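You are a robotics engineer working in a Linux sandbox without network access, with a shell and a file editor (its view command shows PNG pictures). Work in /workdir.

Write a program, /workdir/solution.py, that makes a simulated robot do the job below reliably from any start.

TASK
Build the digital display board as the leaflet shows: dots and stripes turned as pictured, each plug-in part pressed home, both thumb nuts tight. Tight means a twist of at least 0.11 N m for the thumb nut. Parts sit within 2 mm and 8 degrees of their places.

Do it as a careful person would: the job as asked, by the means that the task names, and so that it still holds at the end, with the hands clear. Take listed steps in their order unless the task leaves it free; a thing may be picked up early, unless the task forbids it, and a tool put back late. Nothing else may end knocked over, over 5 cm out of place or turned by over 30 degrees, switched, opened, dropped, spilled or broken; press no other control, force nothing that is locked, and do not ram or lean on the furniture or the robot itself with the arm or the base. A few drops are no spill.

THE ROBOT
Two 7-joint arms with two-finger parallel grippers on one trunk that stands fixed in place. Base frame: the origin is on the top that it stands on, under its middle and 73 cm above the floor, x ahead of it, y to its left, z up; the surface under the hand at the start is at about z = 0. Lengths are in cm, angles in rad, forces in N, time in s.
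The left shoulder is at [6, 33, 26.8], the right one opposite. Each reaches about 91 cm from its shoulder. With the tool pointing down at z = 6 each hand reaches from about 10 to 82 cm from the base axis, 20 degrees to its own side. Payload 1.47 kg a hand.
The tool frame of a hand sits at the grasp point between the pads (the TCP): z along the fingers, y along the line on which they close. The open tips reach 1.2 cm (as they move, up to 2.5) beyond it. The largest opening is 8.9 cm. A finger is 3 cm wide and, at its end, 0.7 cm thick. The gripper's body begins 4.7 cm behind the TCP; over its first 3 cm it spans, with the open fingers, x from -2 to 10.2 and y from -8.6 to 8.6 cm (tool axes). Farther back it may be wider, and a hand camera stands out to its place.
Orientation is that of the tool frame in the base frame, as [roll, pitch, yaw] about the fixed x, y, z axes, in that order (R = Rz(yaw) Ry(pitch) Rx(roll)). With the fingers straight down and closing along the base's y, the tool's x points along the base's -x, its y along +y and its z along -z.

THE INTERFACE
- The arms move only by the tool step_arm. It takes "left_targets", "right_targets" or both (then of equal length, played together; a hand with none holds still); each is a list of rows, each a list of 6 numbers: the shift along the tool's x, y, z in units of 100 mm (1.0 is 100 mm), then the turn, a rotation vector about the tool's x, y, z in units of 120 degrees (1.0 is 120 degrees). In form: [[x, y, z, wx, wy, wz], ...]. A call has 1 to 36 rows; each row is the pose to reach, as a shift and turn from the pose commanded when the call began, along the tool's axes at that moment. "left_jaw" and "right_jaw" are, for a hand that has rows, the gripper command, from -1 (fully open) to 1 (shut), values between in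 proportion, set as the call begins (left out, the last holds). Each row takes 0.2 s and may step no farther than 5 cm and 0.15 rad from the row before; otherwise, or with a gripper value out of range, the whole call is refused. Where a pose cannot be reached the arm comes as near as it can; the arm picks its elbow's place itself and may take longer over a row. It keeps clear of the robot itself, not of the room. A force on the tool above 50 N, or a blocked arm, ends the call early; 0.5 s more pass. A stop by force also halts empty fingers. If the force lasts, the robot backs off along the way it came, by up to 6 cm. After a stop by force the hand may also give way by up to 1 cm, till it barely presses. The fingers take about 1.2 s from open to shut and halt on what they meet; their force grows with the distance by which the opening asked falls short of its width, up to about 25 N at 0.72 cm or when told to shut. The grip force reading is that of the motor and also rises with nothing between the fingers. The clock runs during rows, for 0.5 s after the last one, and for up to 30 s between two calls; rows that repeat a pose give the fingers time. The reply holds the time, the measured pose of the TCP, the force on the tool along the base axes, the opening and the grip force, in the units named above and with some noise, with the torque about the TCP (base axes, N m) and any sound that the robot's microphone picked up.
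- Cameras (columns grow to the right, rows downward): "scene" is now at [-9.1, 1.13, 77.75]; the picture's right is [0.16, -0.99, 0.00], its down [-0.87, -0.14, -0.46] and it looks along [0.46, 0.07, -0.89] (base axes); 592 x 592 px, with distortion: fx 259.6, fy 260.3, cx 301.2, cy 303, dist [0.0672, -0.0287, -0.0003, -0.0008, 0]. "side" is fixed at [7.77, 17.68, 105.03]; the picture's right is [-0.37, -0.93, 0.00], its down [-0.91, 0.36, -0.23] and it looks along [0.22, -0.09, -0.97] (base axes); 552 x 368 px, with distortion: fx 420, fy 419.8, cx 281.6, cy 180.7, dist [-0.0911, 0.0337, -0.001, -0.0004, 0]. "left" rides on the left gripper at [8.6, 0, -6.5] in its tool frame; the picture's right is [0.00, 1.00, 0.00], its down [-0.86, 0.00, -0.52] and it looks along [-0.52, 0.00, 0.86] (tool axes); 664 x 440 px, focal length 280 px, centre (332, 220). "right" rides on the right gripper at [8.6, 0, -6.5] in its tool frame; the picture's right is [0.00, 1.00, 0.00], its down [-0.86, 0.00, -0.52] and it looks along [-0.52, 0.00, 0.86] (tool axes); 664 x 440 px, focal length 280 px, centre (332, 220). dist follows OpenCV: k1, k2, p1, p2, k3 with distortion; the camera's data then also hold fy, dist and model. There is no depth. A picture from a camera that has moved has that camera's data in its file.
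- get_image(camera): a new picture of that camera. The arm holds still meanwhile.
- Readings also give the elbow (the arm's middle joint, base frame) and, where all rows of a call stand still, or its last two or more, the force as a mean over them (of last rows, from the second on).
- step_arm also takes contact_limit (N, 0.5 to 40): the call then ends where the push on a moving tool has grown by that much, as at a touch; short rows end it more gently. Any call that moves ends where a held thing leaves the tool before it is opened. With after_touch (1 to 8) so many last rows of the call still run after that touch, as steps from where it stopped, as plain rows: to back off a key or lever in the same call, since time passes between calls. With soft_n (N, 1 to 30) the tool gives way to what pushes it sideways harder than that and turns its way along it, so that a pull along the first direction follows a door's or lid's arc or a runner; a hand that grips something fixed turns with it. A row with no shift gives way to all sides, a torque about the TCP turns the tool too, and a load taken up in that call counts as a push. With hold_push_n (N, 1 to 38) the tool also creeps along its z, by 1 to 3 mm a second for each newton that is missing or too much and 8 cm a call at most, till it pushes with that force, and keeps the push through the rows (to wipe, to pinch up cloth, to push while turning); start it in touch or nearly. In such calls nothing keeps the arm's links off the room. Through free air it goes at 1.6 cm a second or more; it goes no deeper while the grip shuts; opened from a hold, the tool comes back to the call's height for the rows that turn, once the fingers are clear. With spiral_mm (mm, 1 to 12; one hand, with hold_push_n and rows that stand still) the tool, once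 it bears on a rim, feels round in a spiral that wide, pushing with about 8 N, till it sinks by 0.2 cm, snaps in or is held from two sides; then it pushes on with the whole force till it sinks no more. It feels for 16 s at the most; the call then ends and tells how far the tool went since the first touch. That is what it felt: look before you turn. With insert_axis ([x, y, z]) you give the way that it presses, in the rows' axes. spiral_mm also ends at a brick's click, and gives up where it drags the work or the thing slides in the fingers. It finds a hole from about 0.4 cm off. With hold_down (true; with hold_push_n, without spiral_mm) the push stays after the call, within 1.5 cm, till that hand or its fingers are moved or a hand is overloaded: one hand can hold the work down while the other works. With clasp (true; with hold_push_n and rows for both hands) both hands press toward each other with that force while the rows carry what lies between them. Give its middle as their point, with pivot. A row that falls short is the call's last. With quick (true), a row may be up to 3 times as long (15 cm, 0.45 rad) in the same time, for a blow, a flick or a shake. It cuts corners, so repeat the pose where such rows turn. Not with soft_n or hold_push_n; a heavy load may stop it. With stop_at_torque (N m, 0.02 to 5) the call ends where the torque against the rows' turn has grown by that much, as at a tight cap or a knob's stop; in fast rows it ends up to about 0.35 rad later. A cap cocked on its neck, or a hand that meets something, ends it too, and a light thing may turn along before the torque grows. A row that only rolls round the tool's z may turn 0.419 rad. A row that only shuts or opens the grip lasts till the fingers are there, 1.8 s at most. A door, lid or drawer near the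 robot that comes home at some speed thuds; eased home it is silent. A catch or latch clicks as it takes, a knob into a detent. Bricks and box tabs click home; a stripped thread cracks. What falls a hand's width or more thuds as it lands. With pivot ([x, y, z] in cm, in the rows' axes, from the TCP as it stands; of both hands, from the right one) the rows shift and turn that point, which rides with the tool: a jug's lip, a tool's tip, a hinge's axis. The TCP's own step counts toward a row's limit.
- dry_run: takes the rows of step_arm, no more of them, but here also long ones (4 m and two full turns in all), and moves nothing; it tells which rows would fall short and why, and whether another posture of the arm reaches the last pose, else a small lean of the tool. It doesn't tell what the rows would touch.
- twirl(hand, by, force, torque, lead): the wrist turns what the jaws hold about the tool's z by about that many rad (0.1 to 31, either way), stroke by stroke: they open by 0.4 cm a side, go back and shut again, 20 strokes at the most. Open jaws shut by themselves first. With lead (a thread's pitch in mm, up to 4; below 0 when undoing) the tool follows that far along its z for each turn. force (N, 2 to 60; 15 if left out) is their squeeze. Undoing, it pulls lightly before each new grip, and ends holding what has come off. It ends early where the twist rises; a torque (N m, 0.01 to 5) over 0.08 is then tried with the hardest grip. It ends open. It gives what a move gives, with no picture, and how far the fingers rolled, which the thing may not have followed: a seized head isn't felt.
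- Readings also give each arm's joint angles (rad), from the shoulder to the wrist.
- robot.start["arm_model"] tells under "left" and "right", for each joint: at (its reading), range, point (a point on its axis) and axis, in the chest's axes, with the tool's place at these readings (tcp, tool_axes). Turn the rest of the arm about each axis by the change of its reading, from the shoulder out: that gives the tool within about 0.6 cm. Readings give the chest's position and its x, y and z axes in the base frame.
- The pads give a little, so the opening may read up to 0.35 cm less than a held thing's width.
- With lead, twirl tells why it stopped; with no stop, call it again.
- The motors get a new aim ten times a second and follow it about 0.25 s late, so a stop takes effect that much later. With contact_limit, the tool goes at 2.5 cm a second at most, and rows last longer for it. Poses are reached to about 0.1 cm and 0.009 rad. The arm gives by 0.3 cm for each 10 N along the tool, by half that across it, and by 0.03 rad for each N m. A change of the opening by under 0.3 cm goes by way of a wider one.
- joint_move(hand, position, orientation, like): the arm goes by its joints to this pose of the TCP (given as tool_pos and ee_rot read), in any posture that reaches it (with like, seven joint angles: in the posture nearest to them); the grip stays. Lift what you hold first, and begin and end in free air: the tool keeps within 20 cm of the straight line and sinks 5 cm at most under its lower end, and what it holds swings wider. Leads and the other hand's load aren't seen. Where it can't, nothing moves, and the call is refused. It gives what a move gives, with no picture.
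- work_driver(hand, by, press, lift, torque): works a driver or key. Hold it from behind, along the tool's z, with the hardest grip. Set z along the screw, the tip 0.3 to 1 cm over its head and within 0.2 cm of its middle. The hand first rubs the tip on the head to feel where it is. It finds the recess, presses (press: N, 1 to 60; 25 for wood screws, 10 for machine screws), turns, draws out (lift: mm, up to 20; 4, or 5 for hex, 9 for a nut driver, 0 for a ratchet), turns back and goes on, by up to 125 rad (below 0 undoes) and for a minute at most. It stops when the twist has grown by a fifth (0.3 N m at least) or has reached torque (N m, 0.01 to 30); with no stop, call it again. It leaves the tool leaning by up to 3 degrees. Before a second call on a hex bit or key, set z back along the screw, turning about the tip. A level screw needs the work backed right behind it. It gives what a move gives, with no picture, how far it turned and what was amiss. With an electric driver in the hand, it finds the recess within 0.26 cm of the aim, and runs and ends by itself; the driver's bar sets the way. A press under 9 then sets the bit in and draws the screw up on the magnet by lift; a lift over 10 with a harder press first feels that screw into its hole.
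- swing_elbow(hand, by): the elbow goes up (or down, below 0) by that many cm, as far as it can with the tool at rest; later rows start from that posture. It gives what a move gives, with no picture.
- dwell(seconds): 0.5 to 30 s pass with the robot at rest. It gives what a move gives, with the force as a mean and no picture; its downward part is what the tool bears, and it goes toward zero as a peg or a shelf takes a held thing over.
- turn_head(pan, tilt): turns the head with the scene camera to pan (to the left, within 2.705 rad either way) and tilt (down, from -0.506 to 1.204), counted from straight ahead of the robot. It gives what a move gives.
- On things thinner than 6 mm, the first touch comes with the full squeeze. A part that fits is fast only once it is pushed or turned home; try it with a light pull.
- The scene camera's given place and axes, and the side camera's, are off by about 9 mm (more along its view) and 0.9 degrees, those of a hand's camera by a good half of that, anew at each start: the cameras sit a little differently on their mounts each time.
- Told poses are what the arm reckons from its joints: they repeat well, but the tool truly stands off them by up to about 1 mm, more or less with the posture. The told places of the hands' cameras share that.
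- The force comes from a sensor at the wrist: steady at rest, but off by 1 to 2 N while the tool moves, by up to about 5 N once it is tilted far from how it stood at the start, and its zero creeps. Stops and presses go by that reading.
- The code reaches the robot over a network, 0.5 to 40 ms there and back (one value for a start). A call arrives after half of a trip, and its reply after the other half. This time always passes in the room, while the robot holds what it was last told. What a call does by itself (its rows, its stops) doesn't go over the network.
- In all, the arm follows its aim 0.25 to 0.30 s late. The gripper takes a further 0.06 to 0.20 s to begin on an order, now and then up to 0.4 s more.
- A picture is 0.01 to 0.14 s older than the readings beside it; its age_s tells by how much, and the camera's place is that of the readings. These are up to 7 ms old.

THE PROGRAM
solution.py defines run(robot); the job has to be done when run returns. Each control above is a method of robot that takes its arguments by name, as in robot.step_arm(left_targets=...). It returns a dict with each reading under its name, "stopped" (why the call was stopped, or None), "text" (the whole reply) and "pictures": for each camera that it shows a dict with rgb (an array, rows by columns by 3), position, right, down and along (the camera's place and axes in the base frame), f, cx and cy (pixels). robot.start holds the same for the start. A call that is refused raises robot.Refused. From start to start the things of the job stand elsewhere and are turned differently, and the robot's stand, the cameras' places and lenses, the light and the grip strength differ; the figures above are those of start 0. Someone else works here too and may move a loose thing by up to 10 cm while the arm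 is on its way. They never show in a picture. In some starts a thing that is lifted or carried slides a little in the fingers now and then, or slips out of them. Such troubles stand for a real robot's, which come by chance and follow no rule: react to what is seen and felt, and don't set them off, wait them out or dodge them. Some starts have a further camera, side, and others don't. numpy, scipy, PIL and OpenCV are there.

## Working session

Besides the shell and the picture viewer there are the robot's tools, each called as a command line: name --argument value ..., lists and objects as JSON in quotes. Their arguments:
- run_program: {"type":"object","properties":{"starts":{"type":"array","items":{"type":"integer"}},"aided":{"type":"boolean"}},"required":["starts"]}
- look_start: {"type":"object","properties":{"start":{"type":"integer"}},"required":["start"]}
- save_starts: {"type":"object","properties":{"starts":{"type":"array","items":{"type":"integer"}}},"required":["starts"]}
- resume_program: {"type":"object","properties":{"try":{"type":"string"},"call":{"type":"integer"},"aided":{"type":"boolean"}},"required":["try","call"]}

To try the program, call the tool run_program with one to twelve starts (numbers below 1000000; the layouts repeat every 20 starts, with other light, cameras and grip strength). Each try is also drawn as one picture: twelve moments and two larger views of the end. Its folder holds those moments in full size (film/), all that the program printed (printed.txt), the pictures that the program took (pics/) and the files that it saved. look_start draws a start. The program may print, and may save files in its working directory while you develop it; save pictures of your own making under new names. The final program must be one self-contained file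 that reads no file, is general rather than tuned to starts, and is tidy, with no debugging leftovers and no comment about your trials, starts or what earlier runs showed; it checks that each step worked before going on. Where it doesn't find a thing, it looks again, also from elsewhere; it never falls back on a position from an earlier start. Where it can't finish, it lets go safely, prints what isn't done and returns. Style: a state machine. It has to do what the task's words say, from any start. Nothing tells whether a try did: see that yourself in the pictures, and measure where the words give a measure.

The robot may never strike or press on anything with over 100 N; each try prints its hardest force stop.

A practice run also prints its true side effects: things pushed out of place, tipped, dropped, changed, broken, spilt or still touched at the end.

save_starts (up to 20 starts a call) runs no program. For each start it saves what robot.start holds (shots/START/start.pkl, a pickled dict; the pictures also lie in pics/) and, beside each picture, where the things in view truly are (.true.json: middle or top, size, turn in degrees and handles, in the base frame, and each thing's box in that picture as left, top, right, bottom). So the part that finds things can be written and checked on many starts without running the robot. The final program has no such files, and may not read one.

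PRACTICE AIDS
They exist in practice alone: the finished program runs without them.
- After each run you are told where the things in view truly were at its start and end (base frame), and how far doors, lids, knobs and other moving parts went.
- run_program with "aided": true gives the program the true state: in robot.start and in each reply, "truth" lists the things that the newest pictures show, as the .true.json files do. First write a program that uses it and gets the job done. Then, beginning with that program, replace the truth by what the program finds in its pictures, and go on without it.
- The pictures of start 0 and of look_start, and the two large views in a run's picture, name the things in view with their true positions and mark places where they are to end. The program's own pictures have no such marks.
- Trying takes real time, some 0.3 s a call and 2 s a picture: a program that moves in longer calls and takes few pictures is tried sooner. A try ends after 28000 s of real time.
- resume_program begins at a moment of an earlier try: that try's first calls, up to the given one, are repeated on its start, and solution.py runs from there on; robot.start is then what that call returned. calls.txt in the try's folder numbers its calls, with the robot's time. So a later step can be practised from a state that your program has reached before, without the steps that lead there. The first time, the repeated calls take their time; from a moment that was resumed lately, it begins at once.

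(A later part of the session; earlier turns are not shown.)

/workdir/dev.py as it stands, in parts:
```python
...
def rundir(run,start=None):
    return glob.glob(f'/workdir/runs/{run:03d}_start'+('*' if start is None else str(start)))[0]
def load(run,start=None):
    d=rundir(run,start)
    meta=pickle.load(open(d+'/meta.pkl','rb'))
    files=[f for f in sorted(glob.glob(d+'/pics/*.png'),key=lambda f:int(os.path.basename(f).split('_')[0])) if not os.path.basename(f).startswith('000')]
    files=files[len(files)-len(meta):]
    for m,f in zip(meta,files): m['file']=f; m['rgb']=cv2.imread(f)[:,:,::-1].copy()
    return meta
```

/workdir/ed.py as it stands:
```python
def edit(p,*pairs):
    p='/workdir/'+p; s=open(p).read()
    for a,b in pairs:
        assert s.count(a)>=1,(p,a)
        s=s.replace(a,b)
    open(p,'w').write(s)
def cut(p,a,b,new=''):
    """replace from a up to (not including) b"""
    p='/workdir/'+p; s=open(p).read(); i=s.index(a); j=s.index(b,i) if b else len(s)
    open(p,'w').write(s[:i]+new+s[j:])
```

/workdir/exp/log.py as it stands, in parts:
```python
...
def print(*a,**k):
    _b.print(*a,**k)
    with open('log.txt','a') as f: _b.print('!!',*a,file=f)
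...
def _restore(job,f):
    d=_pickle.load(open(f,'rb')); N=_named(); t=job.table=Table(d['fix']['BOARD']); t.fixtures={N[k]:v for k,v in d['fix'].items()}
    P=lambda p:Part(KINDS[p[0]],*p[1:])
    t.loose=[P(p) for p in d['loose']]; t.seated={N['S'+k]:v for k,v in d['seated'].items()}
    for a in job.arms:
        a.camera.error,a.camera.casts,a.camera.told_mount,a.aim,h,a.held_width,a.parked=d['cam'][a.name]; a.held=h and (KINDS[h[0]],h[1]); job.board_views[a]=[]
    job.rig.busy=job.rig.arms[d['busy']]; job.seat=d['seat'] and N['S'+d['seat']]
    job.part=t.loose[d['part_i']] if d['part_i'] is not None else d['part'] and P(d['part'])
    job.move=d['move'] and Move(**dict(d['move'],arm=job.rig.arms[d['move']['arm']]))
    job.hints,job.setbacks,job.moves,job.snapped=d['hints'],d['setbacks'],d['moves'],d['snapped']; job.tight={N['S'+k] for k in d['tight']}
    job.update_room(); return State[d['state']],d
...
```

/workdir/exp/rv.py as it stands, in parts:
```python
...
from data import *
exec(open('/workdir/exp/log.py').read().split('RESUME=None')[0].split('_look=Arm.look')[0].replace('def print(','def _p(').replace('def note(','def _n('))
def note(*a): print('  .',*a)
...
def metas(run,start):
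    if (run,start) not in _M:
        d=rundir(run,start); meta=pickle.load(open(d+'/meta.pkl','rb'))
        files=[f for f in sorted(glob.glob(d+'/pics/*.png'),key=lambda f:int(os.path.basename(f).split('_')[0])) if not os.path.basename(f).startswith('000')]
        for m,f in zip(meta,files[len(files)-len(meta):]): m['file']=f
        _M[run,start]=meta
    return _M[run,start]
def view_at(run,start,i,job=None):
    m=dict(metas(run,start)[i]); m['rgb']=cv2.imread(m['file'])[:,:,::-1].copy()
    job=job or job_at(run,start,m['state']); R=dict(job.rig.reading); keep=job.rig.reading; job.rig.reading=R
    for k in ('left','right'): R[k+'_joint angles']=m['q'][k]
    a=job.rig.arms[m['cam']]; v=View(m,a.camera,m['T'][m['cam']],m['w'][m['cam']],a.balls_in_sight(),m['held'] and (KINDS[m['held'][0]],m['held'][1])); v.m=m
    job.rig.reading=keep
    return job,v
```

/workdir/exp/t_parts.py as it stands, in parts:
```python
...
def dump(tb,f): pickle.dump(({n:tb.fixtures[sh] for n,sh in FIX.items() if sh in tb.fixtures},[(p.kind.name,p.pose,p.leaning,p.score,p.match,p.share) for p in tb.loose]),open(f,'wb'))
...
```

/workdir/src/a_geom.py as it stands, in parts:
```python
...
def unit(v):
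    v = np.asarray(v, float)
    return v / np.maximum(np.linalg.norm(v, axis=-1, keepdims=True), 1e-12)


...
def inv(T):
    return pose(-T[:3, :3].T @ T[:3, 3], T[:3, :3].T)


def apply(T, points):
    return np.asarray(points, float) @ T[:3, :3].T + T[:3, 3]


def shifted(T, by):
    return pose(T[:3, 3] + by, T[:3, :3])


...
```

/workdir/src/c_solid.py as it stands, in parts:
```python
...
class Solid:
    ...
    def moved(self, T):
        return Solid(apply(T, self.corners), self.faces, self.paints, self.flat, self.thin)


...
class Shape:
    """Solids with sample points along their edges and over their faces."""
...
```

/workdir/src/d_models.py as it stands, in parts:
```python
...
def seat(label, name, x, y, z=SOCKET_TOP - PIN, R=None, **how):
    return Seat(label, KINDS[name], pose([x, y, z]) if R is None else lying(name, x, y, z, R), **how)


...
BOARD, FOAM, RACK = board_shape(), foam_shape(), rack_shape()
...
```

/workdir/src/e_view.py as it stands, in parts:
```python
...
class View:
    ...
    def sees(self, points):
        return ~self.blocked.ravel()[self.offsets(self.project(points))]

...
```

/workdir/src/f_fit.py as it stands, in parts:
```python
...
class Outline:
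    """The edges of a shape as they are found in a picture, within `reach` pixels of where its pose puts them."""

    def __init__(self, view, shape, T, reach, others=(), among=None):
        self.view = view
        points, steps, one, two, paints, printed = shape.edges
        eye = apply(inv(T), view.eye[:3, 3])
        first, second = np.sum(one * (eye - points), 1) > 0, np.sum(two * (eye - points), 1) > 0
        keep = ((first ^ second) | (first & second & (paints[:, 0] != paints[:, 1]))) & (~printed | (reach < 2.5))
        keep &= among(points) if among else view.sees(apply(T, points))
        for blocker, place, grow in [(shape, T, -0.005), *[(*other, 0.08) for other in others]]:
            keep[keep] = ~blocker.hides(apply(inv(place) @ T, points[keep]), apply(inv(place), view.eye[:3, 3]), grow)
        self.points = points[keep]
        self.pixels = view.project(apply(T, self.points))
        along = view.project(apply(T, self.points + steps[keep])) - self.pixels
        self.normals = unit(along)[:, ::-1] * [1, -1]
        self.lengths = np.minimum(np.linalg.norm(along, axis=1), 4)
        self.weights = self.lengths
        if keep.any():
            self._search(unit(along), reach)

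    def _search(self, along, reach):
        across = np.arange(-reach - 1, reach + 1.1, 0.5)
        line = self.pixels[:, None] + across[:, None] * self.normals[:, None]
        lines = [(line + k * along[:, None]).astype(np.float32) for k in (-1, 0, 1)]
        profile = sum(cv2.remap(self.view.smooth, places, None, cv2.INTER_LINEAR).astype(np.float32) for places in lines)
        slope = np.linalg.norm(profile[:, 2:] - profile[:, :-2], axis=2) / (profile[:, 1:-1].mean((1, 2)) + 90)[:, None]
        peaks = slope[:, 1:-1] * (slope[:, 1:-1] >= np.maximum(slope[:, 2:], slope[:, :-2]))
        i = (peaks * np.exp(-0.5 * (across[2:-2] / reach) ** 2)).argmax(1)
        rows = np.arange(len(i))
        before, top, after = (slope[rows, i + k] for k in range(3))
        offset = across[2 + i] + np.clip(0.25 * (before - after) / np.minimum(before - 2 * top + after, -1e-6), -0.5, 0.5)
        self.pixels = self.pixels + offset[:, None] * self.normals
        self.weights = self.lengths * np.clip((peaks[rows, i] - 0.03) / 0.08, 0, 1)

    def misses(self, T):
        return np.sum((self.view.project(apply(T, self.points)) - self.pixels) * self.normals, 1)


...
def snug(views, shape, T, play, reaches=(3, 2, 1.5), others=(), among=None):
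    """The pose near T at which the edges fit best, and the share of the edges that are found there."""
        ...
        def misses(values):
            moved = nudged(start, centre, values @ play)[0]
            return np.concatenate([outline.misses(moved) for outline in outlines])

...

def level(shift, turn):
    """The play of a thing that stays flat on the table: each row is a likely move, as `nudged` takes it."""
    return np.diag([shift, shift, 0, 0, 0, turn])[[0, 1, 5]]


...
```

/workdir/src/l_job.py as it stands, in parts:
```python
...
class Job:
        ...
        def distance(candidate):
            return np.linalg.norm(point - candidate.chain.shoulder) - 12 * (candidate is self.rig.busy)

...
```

View /workdir/v/m.png

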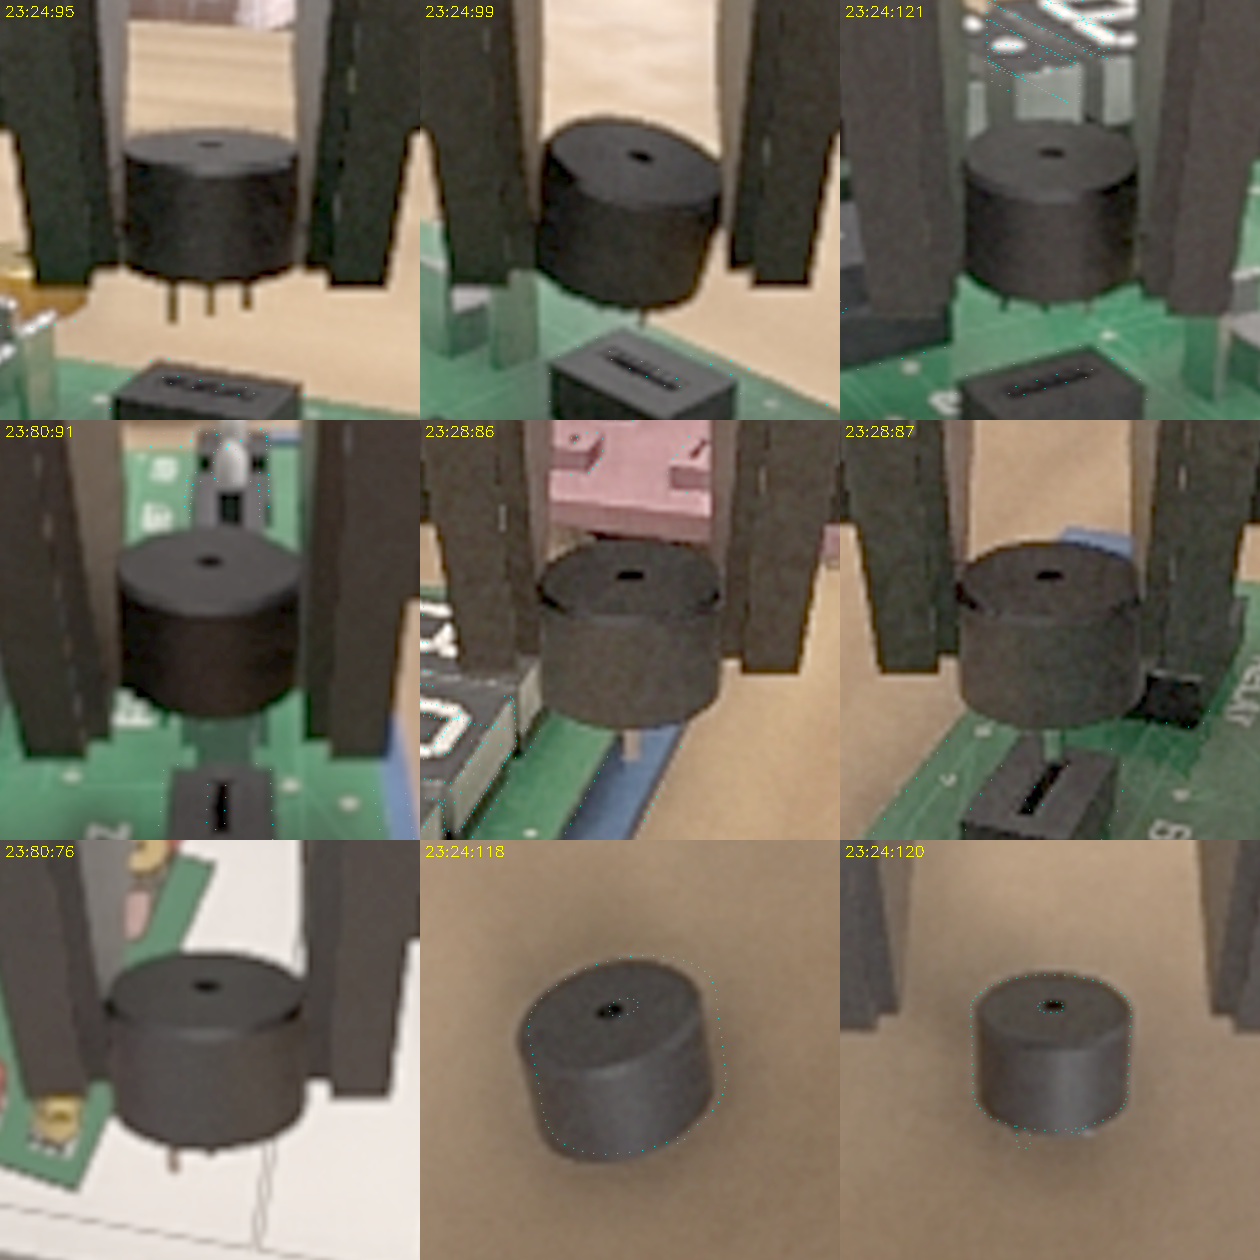

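```bash
cd /workdir && cat src/b_kin.py && for s in 24 25 26 27 28 80; do grep -c REFUSED runs/023_start$s/log.txt; done; cat > exp/t_ref.py <<'E'
from rv import *
import re as _re
for s in (24,25,26,27,28,80):
    L=open(rundir(23,s)+'/log.txt').read().split('\n'); k=None; done=set()
    for i,l in enumerate(L):
        m=_re.match(r'\[(\d+)\]',l)
        if m: k=int(m[1]); head=l
        if 'REFUSED' in l and k not in done:
            done.add(k); n=0
            while 'REFUSED' in L[i+n]: n+=1
            st=pickle.load(open(f'{rundir(23,s)}/st/{k+1}.pkl','rb')); a=st['busy']
            print(s,head[:40],n,l[22:60],'|',L[i-1][3:50],'|',L[i+n][:60],np.round(st['reading'][a+'_joint angles'],2) if L[i+n].startswith('!!') else '')
E
./py exp/t_ref.py; sed -n '/PICK pane/,$p' runs/023_start28/log.txt | cut -c1-170 | head -42
```

```text
# ----------------------------------------------------------------------------
# Arm kinematics
# ----------------------------------------------------------------------------


class Chain:
    """One arm's joints, from the model that the robot tells."""

    def __init__(self, model, chest):
        self.at = np.array(model["at"])
        self.low, self.high = np.array(model["range"]).T
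        self.points = np.array(model["point"]) + chest
        self.axes = unit(model["axis"])
        self.tool = pose(np.array(model["tcp"]) + chest, Rotation.from_matrix(np.array(model["tool_axes"]).T).as_matrix())
        self.shoulder = self.points[0]
        self.sense = np.sign(self.axes[0, 2])
        self.balls = self._balls()

    def _balls(self):
        """Spheres round the links: (joint that carries it, centre at the model's readings, radius)."""
        upright = self.frames(np.zeros((1, 7)))[0]
        outline = [(1, 0, 0, 6, 6), (1, 0, 9, 4, 6), (2, 0, 18, 0, 6), (2, 5.2, 29.3, 3, 6), (3, 5.2, 29.3, 6.5, 5),
                   (3, -2.5, 31, 5, 5), (3, -2.5, 39, 2, 5), (4, -2.5, 47, 0, 5), (4, -2.5, 55, 3, 5),
                   (4, -2.5, 63.5, 4, 5), (5, -10, 63.5, 0, 5), (5, -10, 70, 0, 4.5)]
        return [(j, apply(inv(upright[j]), self.shoulder + [x, s * y, z]), r)
                for j, x, z, y, r in outline for s in ((1, -1) if y else (1,))]

    def frames(self, q):
        """For postures q (n x 7), how each link has moved from the model's readings."""
        out = np.empty((len(q), 7, 4, 4))
        T = np.eye(4)
        for j in range(7):
            K = np.cross(np.eye(3), self.axes[j])
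            a = (q[:, j] - self.at[j])[:, None, None]
            step = np.tile(np.eye(4), (len(q), 1, 1))
            step[:, :3, :3] += np.sin(a) * K + (1 - np.cos(a)) * (K @ K)
            step[:, :3, 3] = self.points[j] - step[:, :3, :3] @ self.points[j]
            out[:, j] = T = T @ step
        return out

    def tool_at(self, q):
        return self.frames(np.atleast_2d(q))[:, 6] @ self.tool

    def spheres(self, q):
        """Centres (n x k x 3) and radii (k) of the spheres round the links."""
        F = self.frames(np.atleast_2d(q))
        centres = np.stack([F[:, j, :3, :3] @ c + F[:, j, :3, 3] for j, c, _ in self.balls], 1)
        return centres, np.array([r for _, _, r in self.balls])

    def solve(self, targets, q, rounds=25):
        """Postures near q (n x 7) that reach the targets (n x 4 x 4), and which of them do."""
        q = np.array(q, float)
        for _ in range(rounds):
            F = self.frames(q)
            T = F[:, 6] @ self.tool
            error = np.hstack([(targets[:, :3, 3] - T[:, :3, 3]) / 30,
                               rotvec(targets[:, :3, :3] @ T[:, :3, :3].transpose(0, 2, 1))])
            size = np.linalg.norm(error, axis=1)
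            if size.max() < 3e-4:
                break
            axes = np.einsum("njab,jb->nja", F[:, :, :3, :3], self.axes)
            points = np.einsum("njab,jb->nja", F[:, :, :3, :3], self.points) + F[:, :, :3, 3]
            J = np.concatenate([np.cross(axes, T[:, None, :3, 3] - points) / 30, axes], 2)
            gain = np.linalg.solve(J.transpose(0, 2, 1) @ J + 1e-3 * np.eye(6), error[..., None])
            step = (J @ gain)[..., 0]
            q += step / np.maximum(1, np.abs(step).max(1, keepdims=True) / 0.5)
            q[:, :6] = np.clip(q[:, :6], self.low[:6], self.high[:6])
        q[:, 6] = wrap(q[:, 6], 2 * np.pi)
        return q, (size < 2e-3) & (self.slack(q) >= 0)

    def slack(self, q):
        """How far the postures are from the nearest joint limit."""
        return np.minimum(q - self.low, self.high - q).min(-1)

    def postures(self, target):
        """Postures that reach the target with the elbow swung to different sides."""
        flange = apply(target, [0, 0, -15]) - self.shoulder
        toward = np.arctan2(flange[1], flange[0])
        bend = np.interp(np.hypot(*flange[:2]), [20, 70], [-0.5, 0.8])
        seeds = [[self.sense * (toward - swing), bend, self.sense * swing, 2.6 - bend, 0, 0.6, 0]
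                 for swing in (0, 0.4, -0.4, 0.8, -0.8, 1.3, -1.3)]
        seeds += [[self.sense * toward, bend, 0, 2.6 - bend, roll, 0.3, 0] for roll in (1.2, -1.2, 2.4, -2.4)]
        seeds = np.array(seeds)
        spin = (self.tool_at(seeds)[:, :3, :3].transpose(0, 2, 1) @ target[:3, :3])
        seeds[:, 6] = self.sense * np.arctan2(spin[:, 1, 0] - spin[:, 0, 1], spin[:, 0, 0] + spin[:, 1, 1])
        q, good = self.solve(np.tile(target, (len(seeds), 1, 1)), seeds)
        return q[good]
14
0
49
0
49
1
24 [80] call 302 SEAT brown capacitor  8 it found no way there; nothing moved | #303 516 st l2  p=[42.72,39.54,10.51] F=[0.6,0. | !! brown capacitor: the left arm finds no free way to [ 30.6 [ 1.04  0.3  -1.7   2.85  1.87  1.34 -2.71]
24 [151] call 592 SET_DOWN buzzer  5 it found no way there; nothing moved | #593 1057 st l1  p=[28.6,2.84,10.69] F=[0.0,0.3 |    #594 1061 jo l0  p=[36.04,28.08,23.78] F=[0.1,-0.2,0.4] w 
26 [50] call 195 SET_DOWN brown capacitor  12 it found no way there; nothing moved | #196 331 st l2  p=[25.68,26.25,10.97] F=[-0.1,0 | !! brown capacitor: the left arm finds no free way to [20.5  [-0.59 -0.1   0.52  2.6  -2.74 -0.8   0.79]
26 [52] call 196 SET_DOWN brown capacitor  12 it found no way there; nothing moved | ] call 196 SET_DOWN brown capacitor  | !! brown capacitor: the left arm finds no free way to [19.6  [-0.59 -0.1   0.52  2.6  -2.74 -0.8   0.79]
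26 [54] call 196 SET_DOWN brown capacitor  12 it found no way there; nothing moved | ] call 196 SET_DOWN brown capacitor  | !! brown capacitor: the left arm finds no free way to [24.4  [-0.59 -0.1   0.52  2.6  -2.74 -0.8   0.79]
26 [56] call 196 SET_DOWN brown capacitor  12 it found no way there; nothing moved | ] call 196 SET_DOWN brown capacitor  | !! brown capacitor: the left arm finds no free way to [24.1  [-0.59 -0.1   0.52  2.6  -2.74 -0.8   0.79]
26 [58] call 196 SET_DOWN brown capacitor  1 it found no way there; nothing moved | ] call 196 SET_DOWN brown capacitor  |    #197 337 jo l0  p=[48.27,15.17,34.1] F=[0.5,-0.3,-1.2] w= 
28 [86] call 328 SEAT blue capacitor  1 it found no way there; nothing moved | #330 582 jo l0  p=[50.07,2.4,19.71] F=[1.8,0.9, |    #331 584 jo l0  p=[35.96,28.08,23.82] F=[0.4,-0.3,0.4] w= 
28 [106] call 416 SEAT relay  12 it found no way there; nothing moved | #417 727 st l2  p=[22.22,30.19,11.04] F=[0.1,-0 | !! relay: the left arm finds no free way to [28.4  4.1  8.2] [-0.92 -0.44  0.65  2.79 -2.63 -0.83  0.71]
28 [108] call 417 SET_DOWN relay  12 it found no way there; nothing moved | 8] call 417 SET_DOWN relay  | !! relay: the left arm finds no free way to [36.7 38.5  8.2] [-0.92 -0.44  0.65  2.79 -2.63 -0.83  0.71]
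28 [110] call 417 SET_DOWN relay  12 it found no way there; nothing moved | 0] call 417 SET_DOWN relay  | !! relay: the left arm finds no free way to [37.2 38.7  8.2] [-0.92 -0.44  0.65  2.79 -2.63 -0.83  0.71]
28 [112] call 417 SET_DOWN relay  10 it found no way there; nothing moved | 2] call 417 SET_DOWN relay  |    #418 732 jo l0  p=[51.95,35.65,33.36] F=[3.2,-2.9,-0.2] w 
80 [60] call 234 SEAT brown capacitor  1 it found no way there; nothing moved | #235 418 st l2  p=[20.02,-17.57,10.53] F=[-1.2, |    #236 421 jo l0  p=[25.89,-17.12,30.96] F=[-1.4,-3.7,-1.7] 
[158] call 572 PICK pane left cost 1.8 w 4.2 gap 0.45 -91/0/0 > 90/0/0 seats=True at [ 38.  -27.4   2. ]
   #573 1022 st l4 jaw=-0.15 p=[38.04,-26.78,7.09] F=[0.3,-0.6,1.6] w=5.08  
   #574 1023 st l3 lim=6 p=[38.05,-26.79,6.5] F=[0.3,-0.5,1.6] w=5.08  
   #575 pic 136 left e=[-0.01  0.05  0.04] [-5  0  1]
  . track [ 0.02 -0.06  0.  ] m 4.9 s 0.89
   #576 1026 st l10 lim=4 p=[38.1,-26.96,4.23] F=[0.2,-0.8,1.7] w=5.08  
   #577 1028 st l2 jaw=1.0 p=[38.07,-26.93,4.24] F=[0.2,-0.8,1.8] w=4.2  
   #578 1030 st l7  p=[38.12,-26.9,6.75] F=[-0.1,-0.5,1.2] w=4.2  
[159] call 578 SEAT pane 
   #579 1035 st l24  p=[36.53,-5.34,11.01] F=[0.0,-0.7,1.3] w=4.2  
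   #580 1037 st l5  p=[36.36,-3.37,7.32] F=[0.2,-0.9,1.4] w=4.2  
   #581 pic 137 left e=[ 0.03 -0.05 -0.04] [-2  4 -7]
   #582 1038 st l3  p=[36.38,-3.41,7.12] F=[0.1,-0.9,1.5] w=4.2  
   #583 1044 st l32 lim=4 p=[36.4,-3.37,5.51] F=[0.1,-0.8,2.3] w=4.2 row 31: touch 
  . push 0 0 0.0 False
   #584 1046 st l2 jaw=-0.04 p=[36.4,-3.37,5.5] F=[0.3,-0.9,1.7] w=4.6  
   #585 1047 st l5  p=[36.41,-3.36,8.02] F=[0.4,-0.9,1.5] w=4.6  
[160] call 585 VERIFY pane 
   #586 pic 138 left e=[ 0.1  -0.01  0.  ] [-2 -2  4]
  . shows [ 0.11 -0.07  0.  ] m 0.3 s 0.86
   #587 1049 st l4 jaw=-1.0 p=[40.76,-9.15,7.13] F=[0.3,-1.1,1.6] w=8.88  
   #588 pic 139 left e=[-0.06 -0.01 -0.06] [2 1 0]
   #589 1050 st l4  p=[31.79,-9.12,7.22] F=[0.0,-0.9,1.6] w=8.88  
   #590 pic 140 left e=[-0.03  0.02  0.03] [ 0 -2  0]
  . review pane -> pane [36.47 -2.87  3.42] up 1.00 yaw -90 m 0.3 s 0.76 l 1 moved [ 0.15 -0.08 -0.  ]
!! pane: the part is not in its seat
[161] call 590 RECOVER pane 
   #591 1052 st l2  p=[31.87,-9.1,10.96] F=[0.0,-1.2,1.6] w=8.88  
[162] call 591 CHOOSE pane 
[163] call 591 SEARCH pane 
   #592 1053 st l4 jaw=1.0 p=[31.81,-7.27,11.82] F=[0.4,-2.3,0.8] w=0.0  
   #593 pic 141 left e=[-0.    0.01 -0.02] [ 0  3 -2]
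   #594 1055 st l4  p=[40.83,-7.29,11.81] F=[0.4,-2.3,1.0] w=0.0  
   #595 pic 142 left e=[ 0.02 -0.01 -0.03] [ 5 -6  7]
[164] call 595 CHOOSE pane 
[165] call 595 SEARCH pane 
[166] call 595 INSPECT pane 
   #596 1058 jo l0  p=[29.92,35.27,25.98] F=[0.2,-0.7,1.5] w=0.0  
   #597 1060 st r8 jaw=-1.0 p=[37.19,-37.25,7.39] F=[0.1,0.0,0.1] w=8.88  
   #598 pic 143 right e=[ 0.04 -0.02  0.02] [-4  0 -4]
   #599 1062 st r4  p=[32.56,-29.48,7.37] F=[0.3,-0.1,0.1] w=8.88  
   #600 pic 144 right e=[-0.09 -0.04  0.  ] [ 3 -6  3]
```

```bash
cd /workdir && cat src/c_solid.py && sed -n '/PICK short chip/,/RECOVER short/p' runs/023_start28/log.txt | cut -c1-170 | tail -22; grep -B8 -A3 "fell short" runs/023_start80/log.txt | cut -c1-170
```

```text
# ----------------------------------------------------------------------------
# Shapes: convex solids with painted faces
# ----------------------------------------------------------------------------


@dataclass
class Solid:
    corners: np.ndarray
    faces: list
    paints: list
    flat: bool = False
    thin: bool = False

    def __post_init__(self):
        loops = [self.corners[f] for f in self.faces]
        self.normals = unit([np.cross(p, np.roll(p, -1, 0)).sum(0) for p in loops])
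        self.offsets = np.array([n @ p[0] for n, p in zip(self.normals, loops)])

    def moved(self, T):
        return Solid(apply(T, self.corners), self.faces, self.paints, self.flat, self.thin)


def prism(outline, z0, z1, paint, top=None, bottom=None, **flags):
    """A convex outline drawn up from z0 to z1; `paint` is one for all sides, or a list."""
    outline = np.array(outline, float)
    n = len(outline)
    if np.sum(outline[:, 0] * np.roll(outline[:, 1], -1) - outline[:, 1] * np.roll(outline[:, 0], -1)) < 0:
        outline = outline[::-1]
    sides = [paint] * n if isinstance(paint, str) else list(paint)
    corners = np.vstack([np.c_[outline, np.full(n, z0)], np.c_[outline, np.full(n, z1)]])
    faces = [[i, (i + 1) % n, (i + 1) % n + n, i + n] for i in range(n)] + [list(range(n, 2 * n)), list(range(n))[::-1]]
    return Solid(corners, faces, sides + [top or sides[0], bottom or sides[0]], **flags)


def oblong(x, y, length, width):
    return [(x + i * length / 2, y + j * width / 2) for i, j in ((-1, -1), (1, -1), (1, 1), (-1, 1))]


def circle(x, y, radius, n=24):
    a = (np.arange(n) + 0.5) * 2 * np.pi / n
    return np.c_[x + radius * np.cos(a), y + radius * np.sin(a)]


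def mark(outline, z, paint):
    """Print on an upward face at the height z."""
    return prism(outline, z - 0.001, z + 0.008, paint, flat=True)


class Shape:
    """Solids with sample points along their edges and over their faces."""

    def __init__(self, solids, step=0.1):
        self.solids = solids
        bodies = [s for s in solids if not s.flat]
        self.corners = np.vstack([s.corners for s in bodies])
        self.centre = (self.corners.min(0) + self.corners.max(0)) / 2
        self.radius = np.linalg.norm(self.corners - self.centre, axis=1).max()
        self.step = step
        self.plane_normals = np.vstack([s.normals for s in bodies])
        self.plane_offsets = np.concatenate([s.offsets for s in bodies])
        self.first_plane = np.cumsum([0] + [len(s.faces) for s in bodies[:-1]])
        self._edges = None
        self._skins = {}

    def distance(self, points):
        """A lower bound of the distance from points to the shape; below 0 inside it."""
        gaps = points @ self.plane_normals.T - self.plane_offsets
        return np.maximum.reduceat(gaps, self.first_plane, axis=-1).min(-1)

    def hides(self, points, eye, grow=-0.005):
        """Which of the points the shape hides from the eye."""
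        gaps = (points @ self.plane_normals.T - self.plane_offsets - grow).astype(np.float32)
        rate = (self.plane_normals @ eye - self.plane_offsets - grow).astype(np.float32) - gaps
        rate[np.abs(rate) < 1e-6] = 1e-6
        t = -gaps / rate
        enter = np.maximum.reduceat(np.where(rate < 0, t, 0), self.first_plane, axis=1)
        leave = np.minimum.reduceat(np.where(rate > 0, t, 1), self.first_plane, axis=1)
        return (np.maximum(enter, 0) < leave).any(1)

    def in_drawing_order(self, eye):
        """The solids from the bottom up, and of those on one level the far ones first."""
        return sorted(self.solids, key=lambda s: (s.flat, round(s.corners[:, 2].min(), 1), -np.linalg.norm(s.corners.mean(0) - eye)))

    @property
    def edges(self):
        """Points on the edges, with the step to the next, the normals and paints of the two faces, and which are print."""
        if self._edges is None:
            rows, paints, printed = [], [], []
            for s in self.solids:
                if s.thin:
                    continue
                owner = {(f[i - 1], f[i]): k for k, f in enumerate(s.faces) for i in range(len(f))}
                for (i, j), a in owner.items():
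                    b, along = owner[j, i], s.corners[j] - s.corners[i]
                    length = np.linalg.norm(along)
                    if i < j and length > 0.015:
                        n = max(1, round(length / self.step))
                        for t in (np.arange(n) + 0.5) / n:
                            rows.append([s.corners[i] + t * along, along / n, s.normals[a], s.normals[b]])
                            paints.append([PAINTS.index(s.paints[a]), PAINTS.index(s.paints[b])])
                            printed.append(s.flat)
            self._edges = *np.array(rows).transpose(1, 0, 2), np.array(paints), np.array(printed)
        return self._edges

    def skin(self, step):
        """Points over the outer faces, with their normals scaled by the area that they stand for, and their paints."""
        if step not in self._skins:
            points, areas, paints = [], [], []
            marks = [s for s in self.solids if s.flat]
            for s in self.solids:
                for face, normal, paint in zip(s.faces, s.normals, s.paints):
                    if s.flat and face is not s.faces[-2]:
                        continue
                    p, area = scatter(s.corners[face], normal, step)
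                    keep = self.distance(p + 0.02 * normal) > 0
                    for m in marks:
                        if m is not s:
                            keep &= ((p + 0.004 * normal) @ m.normals.T - m.offsets).max(1) > 0
                    points += list(p[keep])
                    areas += [normal * area] * keep.sum()
                    paints += [PAINTS.index(paint)] * keep.sum()
            self._skins[step] = np.array(points, np.float32), np.array(areas, np.float32), np.array(paints)
        return self._skins[step]


def scatter(loop, normal, step):
    """Points spread evenly over a convex face, and the area of each."""
    sides = np.roll(loop, -1, 0) - loop
    u = unit(sides[np.linalg.norm(sides, axis=1).argmax()])
    axes = np.array([u, np.cross(normal, u)])
    flat = (loop - loop[0]) @ axes.T
    low, span = flat.min(0), np.ptp(flat, axis=0)
    n = np.maximum(1, np.round(span / step)).astype(int)
    grid = low + (np.argwhere(np.ones(n)) + 0.5) * span / n
    points = loop[0] + grid @ axes
    inward = np.cross(normal, sides)
    points = points[(points @ inward.T >= np.sum(inward * loop, 1)).all(1)]
    return points, np.linalg.norm(np.cross(loop, np.roll(loop, -1, 0)).sum(0)) / 2 / max(len(points), 1)
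   #643 1120 st l6 jaw=1.0 p=[19.6,-3.7,12.53] F=[0.7,-2.1,1.1] w=0.0  
   #644 pic 164 left e=[ 0.    0.08 -0.03] [-1 -3 -1]
   #645 1124 jo l0  p=[29.98,35.24,26.0] F=[0.1,-0.9,1.4] w=0.0  
   #646 1127 st r11 jaw=1.0 p=[42.49,-16.59,12.56] F=[-0.2,-0.1,0.1] w=0.0  
   #647 pic 165 right e=[-0.05 -0.01 -0.  ] [-2  3 -3]
   #648 1128 st r6 jaw=1.0 p=[42.58,-31.56,12.52] F=[-0.1,-0.1,-0.2] w=0.0  
   #649 pic 166 right e=[ 0.04  0.02 -0.04] [ 3 -2  7]
   #650 1130 st r6 jaw=1.0 p=[42.5,-46.61,12.58] F=[-0.2,0.1,-0.2] w=0.0  
   #651 pic 167 right e=[-0.04 -0.03  0.02] [ 1 -1  2]
   #652 1133 st r8 jaw=1.0 p=[20.55,-46.44,12.58] F=[0.0,-0.3,0.2] w=0.0  
   #653 pic 168 right e=[0.01 0.14 0.02] [-4 -2 -7]
   #654 1135 st r9 jaw=1.0 p=[25.57,-31.52,12.56] F=[-0.3,-0.4,-0.2] w=0.0  
   #655 pic 169 right e=[ 0.02  0.06 -0.  ] [2 3 2]
   #656 1137 st r6 jaw=1.0 p=[25.57,-16.64,12.52] F=[-0.1,-0.2,0.1] w=0.0  
   #657 pic 170 right e=[ 0.02 -0.06 -0.04] [1 2 2]
[182] call 657 CHOOSE pane 
[183] call 657 SEARCH pane 
!! pane: no pane is in sight
[184] call 657 FINISH pane 
!! Not done: pane, left nut, right nut
   #658 1148 jo r0  p=[26.05,-42.07,25.95] F=[0.1,-0.1,-0.1] w=0.0  
cpu {'FIND_BOARD': 0, 'CALIBRATE': 6, 'SURVEY': 38, 'CHOOSE': 14, 'INSPECT': 20, 'PLAN': 14, 'PICK': 4, 'SEAT': 3, 'VERIFY': 2, 'SET_DOWN': 1, 'RECOVER': 1, 'SEARCH': 3, 
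  . shows [-0.01 -0.07  0.  ] m 0.2 s 0.66
[62] call 246 CHOOSE brown capacitor 
[63] call 246 INSPECT blue capacitor 
   #247 438 st l1  p=[32.91,-2.96,10.94] F=[-0.8,-1.0,-0.3] w=1.36  
   #248 442 jo l0  p=[29.8,31.34,10.98] F=[0.5,0.1,0.1] w=1.36  
   #249 444 st l4 jaw=-1.0 p=[29.85,31.35,7.37] F=[0.6,0.2,0.2] w=8.88  
   #250 pic 67 left e=[0.03 0.02 0.  ] [ 0  1 -4]
   #251 446 st l4  p=[21.57,31.01,7.34] F=[0.4,0.2,0.1] w=8.88  left hand out of reach, approached as far as the arm can: row 3 (row 3: the arm would meet the robot's bod
!! blue capacitor: the left arm did not get through: it fell short
[64] call 251 RECOVER blue capacitor 
   #252 447 st l2  p=[21.6,31.0,11.06] F=[0.5,0.1,0.0] w=8.88  
[65] call 252 CHOOSE blue capacitor 
```

```bash
cd /workdir && grep -B14 -A14 "shut to 0.0" runs/023_start28/log.txt | cut -c1-150; grep -h "out of reach" runs/023*/log.txt | cut -c80-400; grep -B7 -A12 "not where it was seen" runs/023_start24/log.txt | head -24 | cut -c1-150
```

```text
   #248 438 jo l0  p=[36.62,39.53,11.02] F=[0.5,-0.2,0.4] w=1.88  
   #249 441 st l4 jaw=-1.0 p=[36.64,39.54,7.36] F=[0.7,-0.6,0.5] w=8.88  
   #250 pic 62 left e=[-0.03 -0.02 -0.01] [ 2  1 -3]
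   #251 442 st l4  p=[32.19,31.81,7.37] F=[0.8,0.0,0.7] w=8.88  
   #252 pic 63 left e=[0.02 0.05 0.  ] [-3  2  5]
  . review short chip -> short chip [29.52 38.52  0.78] up 1.00 yaw -0 m 5.3 s 0.74 l 0 moved [0.02 0.02 0.  ]
[62] call 252 PLAN short chip 
[63] call 252 PICK short chip left cost 2.7 w 2.0 gap 0.45 90/0/0 > -0/0/0 seats=True at [29.5 38.5  0. ]
   #253 445 st l9 jaw=0.35 p=[29.59,38.45,7.35] F=[0.7,-0.3,0.9] w=2.88  
   #254 446 st l5 lim=6 p=[29.54,38.48,5.46] F=[0.4,-0.3,0.6] w=2.88  
   #255 pic 64 left e=[ 0.02 -0.04  0.02] [-4 -4 -3]
  . track [-0.02 -0.04  0.  ] m 4.2 s 0.87
   #256 449 st l9 lim=4 p=[29.53,38.48,3.33] F=[0.5,-0.6,0.6] w=2.88  
   #257 450 st l2 jaw=1.0 p=[29.61,38.53,3.46] F=[0.9,0.0,4.5] w=0.0  
!! short chip: the fingers shut to 0.0 cm instead of 2.0
[64] call 257 RECOVER short chip 
   #258 451 st l2 jaw=0.9 p=[29.61,38.55,3.46] F=[0.5,-1.9,6.5] w=0.0  
   #259 452 st l4  p=[29.48,38.5,3.86] F=[0.5,-0.5,0.5] w=0.4 row 3: the held thing left the tool 
   #260 454 st l3  p=[29.34,38.43,10.95] F=[0.5,-0.1,0.6] w=0.4  
[65] call 260 CHOOSE short chip 
[66] call 260 INSPECT short chip 
   #261 459 jo l0  p=[24.95,32.87,10.96] F=[0.7,-0.2,0.8] w=0.4  
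   #262 461 st l4 jaw=-1.0 p=[24.95,32.88,7.25] F=[0.7,-0.4,0.4] w=8.88  
   #263 pic 65 left e=[-0.03  0.01 -0.08] [2 2 1]
   #264 462 st l2  p=[24.96,32.82,11.1] F=[0.6,-0.3,0.6] w=8.88  
   #265 468 jo l0  p=[34.0,32.83,11.02] F=[0.7,-0.4,0.5] w=8.88  
   #266 469 st l4  p=[33.98,32.78,7.35] F=[0.9,-0.4,0.6] w=8.88  
   #267 pic 66 left e=[-0.   -0.04  0.02] [0 2 1]
  . review short chip -> short chip [29.19 38.61  0.78] up 1.00 yaw -1 m 5.1 s 0.76 l 0 moved [-0.32  0.09  0.  ]
f reach, approached as far as the arm can: row 3 (row 3: the arm would meet the robot's body; short by 0.8 cm and 0.0 rad)
  . track [-0.01  0.01  0.  ] m -7.4 s 0.00
[8] call 65 INSPECT digit 1 
   #66 115 st l8 jaw=-1.0 p=[14.04,6.51,7.24] F=[-0.2,-0.2,0.6] w=8.88  
   #67 pic 23 left e=[-0.02  0.07  0.02] [-3 -2  1]
   #68 116 st l4  p=[22.3,2.74,7.2] F=[-0.2,0.0,0.2] w=8.88  
   #69 pic 24 left e=[ 0.04  0.   -0.02] [ 6 -1  0]
  . review digit -> digit [18.13  8.24  0.98] up 1.00 yaw 121 m -7.1 s 0.00 l 0 moved [-2.38 -1.57  0.  ]
!! digit 1: the part is not where it was seen
[9] call 69 RECOVER digit 1 
   #70 117 st l2  p=[22.22,2.7,11.1] F=[0.0,0.0,0.3] w=8.88  
[10] call 70 CHOOSE digit 1 
[11] call 70 SEARCH digit 1 
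   #71 119 st l7 jaw=1.0 p=[18.81,3.61,11.85] F=[0.0,-0.2,0.2] w=0.0  
   #72 pic 25 left e=[-0.08 -0.06  0.01] [-5  2 -3]
   #73 121 st l4  p=[14.37,11.46,11.85] F=[0.2,-0.1,0.3] w=0.0  
   #74 pic 26 left e=[-0.02 -0.01  0.01] [ 0 -2 -4]
[12] call 74 CHOOSE digit 1 
[13] call 74 INSPECT digit 1 
   #75 125 st l10 jaw=-1.0 p=[36.18,28.15,7.22] F=[0.0,0.1,0.5] w=8.83  
   #76 pic 27 left e=[-0.02  0.17 -0.08] [2 2 4]
```

```bash
cd /workdir && cat > exp/mk_seat_set.py <<'E'
from rv import *
import re as _re
out=[]
for run,starts in ((23,(24,25,26,27,28,80)),(19,(24,26,27,28,80)),(18,(20,21,22,23))):
  for s in starts:
    try: d=rundir(run,s); M=metas(run,s)
    except Exception as e: print(run,s,e); continue
    L=open(d+'/log.txt').read().split('\n')
    for i,m in enumerate(M):
        if not m['tag'].startswith('SEAT'): continue
        j=next(n for n,l in enumerate(L) if _re.search(rf' pic {i} ',l)); snap=None; tries=0
        for l in L[j+1:]:
            if l.startswith('['): break
            tries+='. push' in l
            if 'snap' in l: 
                snap=(np.array(eval(_re.search(r'p=(\[.*?\])',l)[1])),np.array(eval(_re.search(r'F=(\[.*?\])',l)[1])))
        out.append(dict(run=run,start=s,pic=i,state=m['state'],tag=m['tag'],snap=snap,tries=tries))
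pickle.dump(out,open('exp/seats.pkl','wb')); print(len(out),sum(o['snap'] is not None for o in out))
E
./py exp/mk_seat_set.py; python3 - <<'E'
import pickle
d=pickle.load(open('/workdir/runs/019_start24/st/8.pkl','rb')); print(len(d['cam']['left']))
d=pickle.load(open('/workdir/runs/018_start22/st/8.pkl','rb')); print(len(d['cam']['left']))
m=pickle.load(open('/workdir/runs/023_start28/meta.pkl','rb')); print(m[138]['truth'][:3])
E
```

```text
18 20 list index out of range
104 81
6
6
[{'name': 'coin cell', 'centre': [28.7, -6.3, 2.6], 'size': [2.0, 0.3, 2.0], 'yaw': -90.0, 'tilt': 11, 'foot_top_z': [1.4, 3.7]}, {'name': 'white spacer', 'centre': [36.3, 5.1, 2.4], 'size': [1.1, 1.1, 1.7], 'yaw': -88.0, 'tilt': 0, 'foot_top_z': [1.6, 3.3]}, {'name': 'white spacer', 'centre': [36.3, -10.7, 2.4], 'size': [1.1, 1.1, 1.7], 'yaw': 7.0, 'tilt': 0, 'foot_top_z': [1.6, 3.3]}]
```

```bash
cd /workdir && python3 - <<'E'
from ed import *
edit('exp/log.py',("a.held_width,a.parked=d['cam'][a.name]","a.held_width,a.parked=(*d['cam'][a.name],None)[:7]"))
edit('src/f_fit.py',
("def __init__(self, view, shape, T, reach, others=(), among=None):","def __init__(self, view, shape, T, reach, others=(), among=None, with_print=False):"),
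("(~printed | (reach < 2.5))","(~printed | (with_print or reach < 2.5))"),
("        self.weights = self.lengths\n","        self.weights, self.slopes = self.lengths, np.zeros((0, 1))\n"),
("        slope = np.linalg.norm(profile[:, 2:]","        slope = self.slopes = np.linalg.norm(profile[:, 2:]"),
("def level(shift, turn):",'''def lined_up(views, shape, T, span, others=()):
    """The pose T shifted over the table, by up to the span, to where the most of its edges lie on edges in the pictures."""
    shifts = np.stack(np.meshgrid(*[np.linspace(-span, span, 25)] * 2), -1).reshape(-1, 2)
    scores = np.zeros(len(shifts))
    for view in views:
        outline = Outline(view, shape, T, 16, others, with_print=True)
        rates = np.array([outline.misses(shifted(T, 0.1 * axis)) - outline.misses(T) for axis in (X, Y)]) / 0.1
        plain = np.clip((outline.slopes - 0.03) / 0.15, 0, 1)
        at = np.clip(np.round(2 * shifts @ rates + (plain.shape[1] - 1) / 2), 0, plain.shape[1] - 1).astype(int)
        scores += plain[np.arange(len(plain)), at] @ outline.lengths
    return shifted(T, np.r_[shifts[scores.argmax()], 0])


def level(shift, turn):'''))
E
cat > exp/t_board.py <<'E'
from rv import *
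import sys
S=pickle.load(open('exp/seats.pkl','rb'))[int(sys.argv[1])::2]; out=[]
for o in S:
    if o['snap'] is None: continue
    try: job,v=view_at(o['run'],o['start'],o['pic'])
    except Exception as e: print(e); continue
    B0=pickle.load(open(f"{rundir(o['run'],o['start'])}/st/4.pkl",'rb'))['fix']['BOARD']
    t=job.table; seat=job.seat; m=job.move
    others=[p.thing for p in t.parts if BOARD.distance(apply(inv(B0),p.middle))<2]
    full=Shape(BOARD.solids+[s.moved(pl) for st,pl in t.seated.items() for s in st.kind.body.solids],0.25)
    tool=inv(t.board)@m.goal@m.hold
    res={}
    res['old']=snug([v],BOARD,t.board,level(.15,.005),(5,3,2,1.5),others)
    t0=time.time(); L=lined_up([v],BOARD,B0,.5,others); dt=time.time()-t0
    res['lined']=(L,0)
    res['l+level']=snug([v],BOARD,L,level(.08,.005),(2,1.5),others)
    res['l+free']=snug([v],BOARD,L,np.diag([.1,.1,.1,.004,.004,.005]),(2,1.5,1.5),others)
    c=apply(seat.place,[0,0,0])
    near=lambda p: v.sees(apply(L,p))&(np.linalg.norm(p[:,:2]-c[:2],axis=1)<6)
    res['l+near']=snug([v],BOARD,L,level(.08,.005),(2,1.5),others,near)
    pcb=lambda p: v.sees(apply(L,p))&(np.abs(p[:,0])<9.3)&(np.abs(p[:,1]-.15)<5.8)
    res['l+pcb']=snug([v],BOARD,L,level(.08,.005),(2,1.5),others,pcb)
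    res['f+near']=snug([v],BOARD,res['l+free'][0],level(.05,.002),(2,1.5),others,near)
    p,F=o['snap']; r={}
    for k,(T,sh) in res.items():
        H=T@tool; ac=unit(H[:3,1]*[1,1,0]); e=p-H[:3,3]; r[k]=(e@np.cross(ac,Z),e@ac,e[2],sh)
    out.append((o,r,np.linalg.norm(F),dt))
pickle.dump(out,open(f'exp/tb{sys.argv[1]}.pkl','wb'))
E
time (./py exp/t_board.py 0 & ./py exp/t_board.py 1; wait); cat > exp/t_board2.py <<'E'
import pickle,numpy as np
np.set_printoptions(precision=3,suppress=True,linewidth=170)
R=sum((pickle.load(open(f'exp/tb{i}.pkl','rb')) for i in (0,1)),[]); print(len(R),np.mean([r[3] for r in R]))
G=[r for r in R if r[2]<4]; print(len(G))
for k in R[0][1]:
    e=np.array([r[1][k] for r in G]); print(k.ljust(8),'mean',e.mean(0),'std',e.std(0),'max',np.abs(e).max(0)[:3], 'minshare',e[:,3].min().round(2))
for r in R:
    if max(np.abs(r[1]['l+free'][:2]))>.13: print(r[0]['run'],r[0]['start'],r[0]['pic'],r[0]['tag'],r[0]['tries'],round(r[2],1),np.array(r[1]['l+free']),np.array(r[1]['old']))
E
python3 exp/t_board2.py
```

```text
81 0.026557751643804858
74
old      mean [0.005 0.006 0.016 0.7  ] std [0.051 0.039 0.05  0.068] max [0.134 0.202 0.25 ] minshare 0.43
lined    mean [0.007 0.012 0.016 0.   ] std [0.054 0.032 0.05  0.   ] max [0.146 0.091 0.25 ] minshare 0.0
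l+level  mean [0.005 0.007 0.016 0.704] std [0.051 0.031 0.05  0.059] max [0.135 0.088 0.25 ] minshare 0.54
l+free   mean [ 0.003 -0.001  0.047  0.757] std [0.057 0.039 0.058 0.049] max [0.129 0.124 0.271] minshare 0.62
l+near   mean [0.016 0.005 0.016 0.736] std [0.049 0.033 0.05  0.071] max [0.146 0.086 0.25 ] minshare 0.57
l+pcb    mean [0.019 0.003 0.016 0.811] std [0.05  0.032 0.05  0.059] max [0.149 0.093 0.25 ] minshare 0.5
f+near   mean [ 0.005 -0.001  0.047  0.772] std [0.054 0.04  0.058 0.074] max [0.143 0.13  0.271] minshare 0.6
23 80 65 SEAT brown capacitor 1 12.8 [0.064 0.174 0.067 0.731] [0.069 0.169 0.049 0.694]
23 27 42 SEAT digit 4 1 12.8 [ 0.14  -0.061  0.008  0.832] [ 0.155 -0.013 -0.062  0.709]
real	0m12.726s
user	0m24.238s
sys	0m0.761s
```

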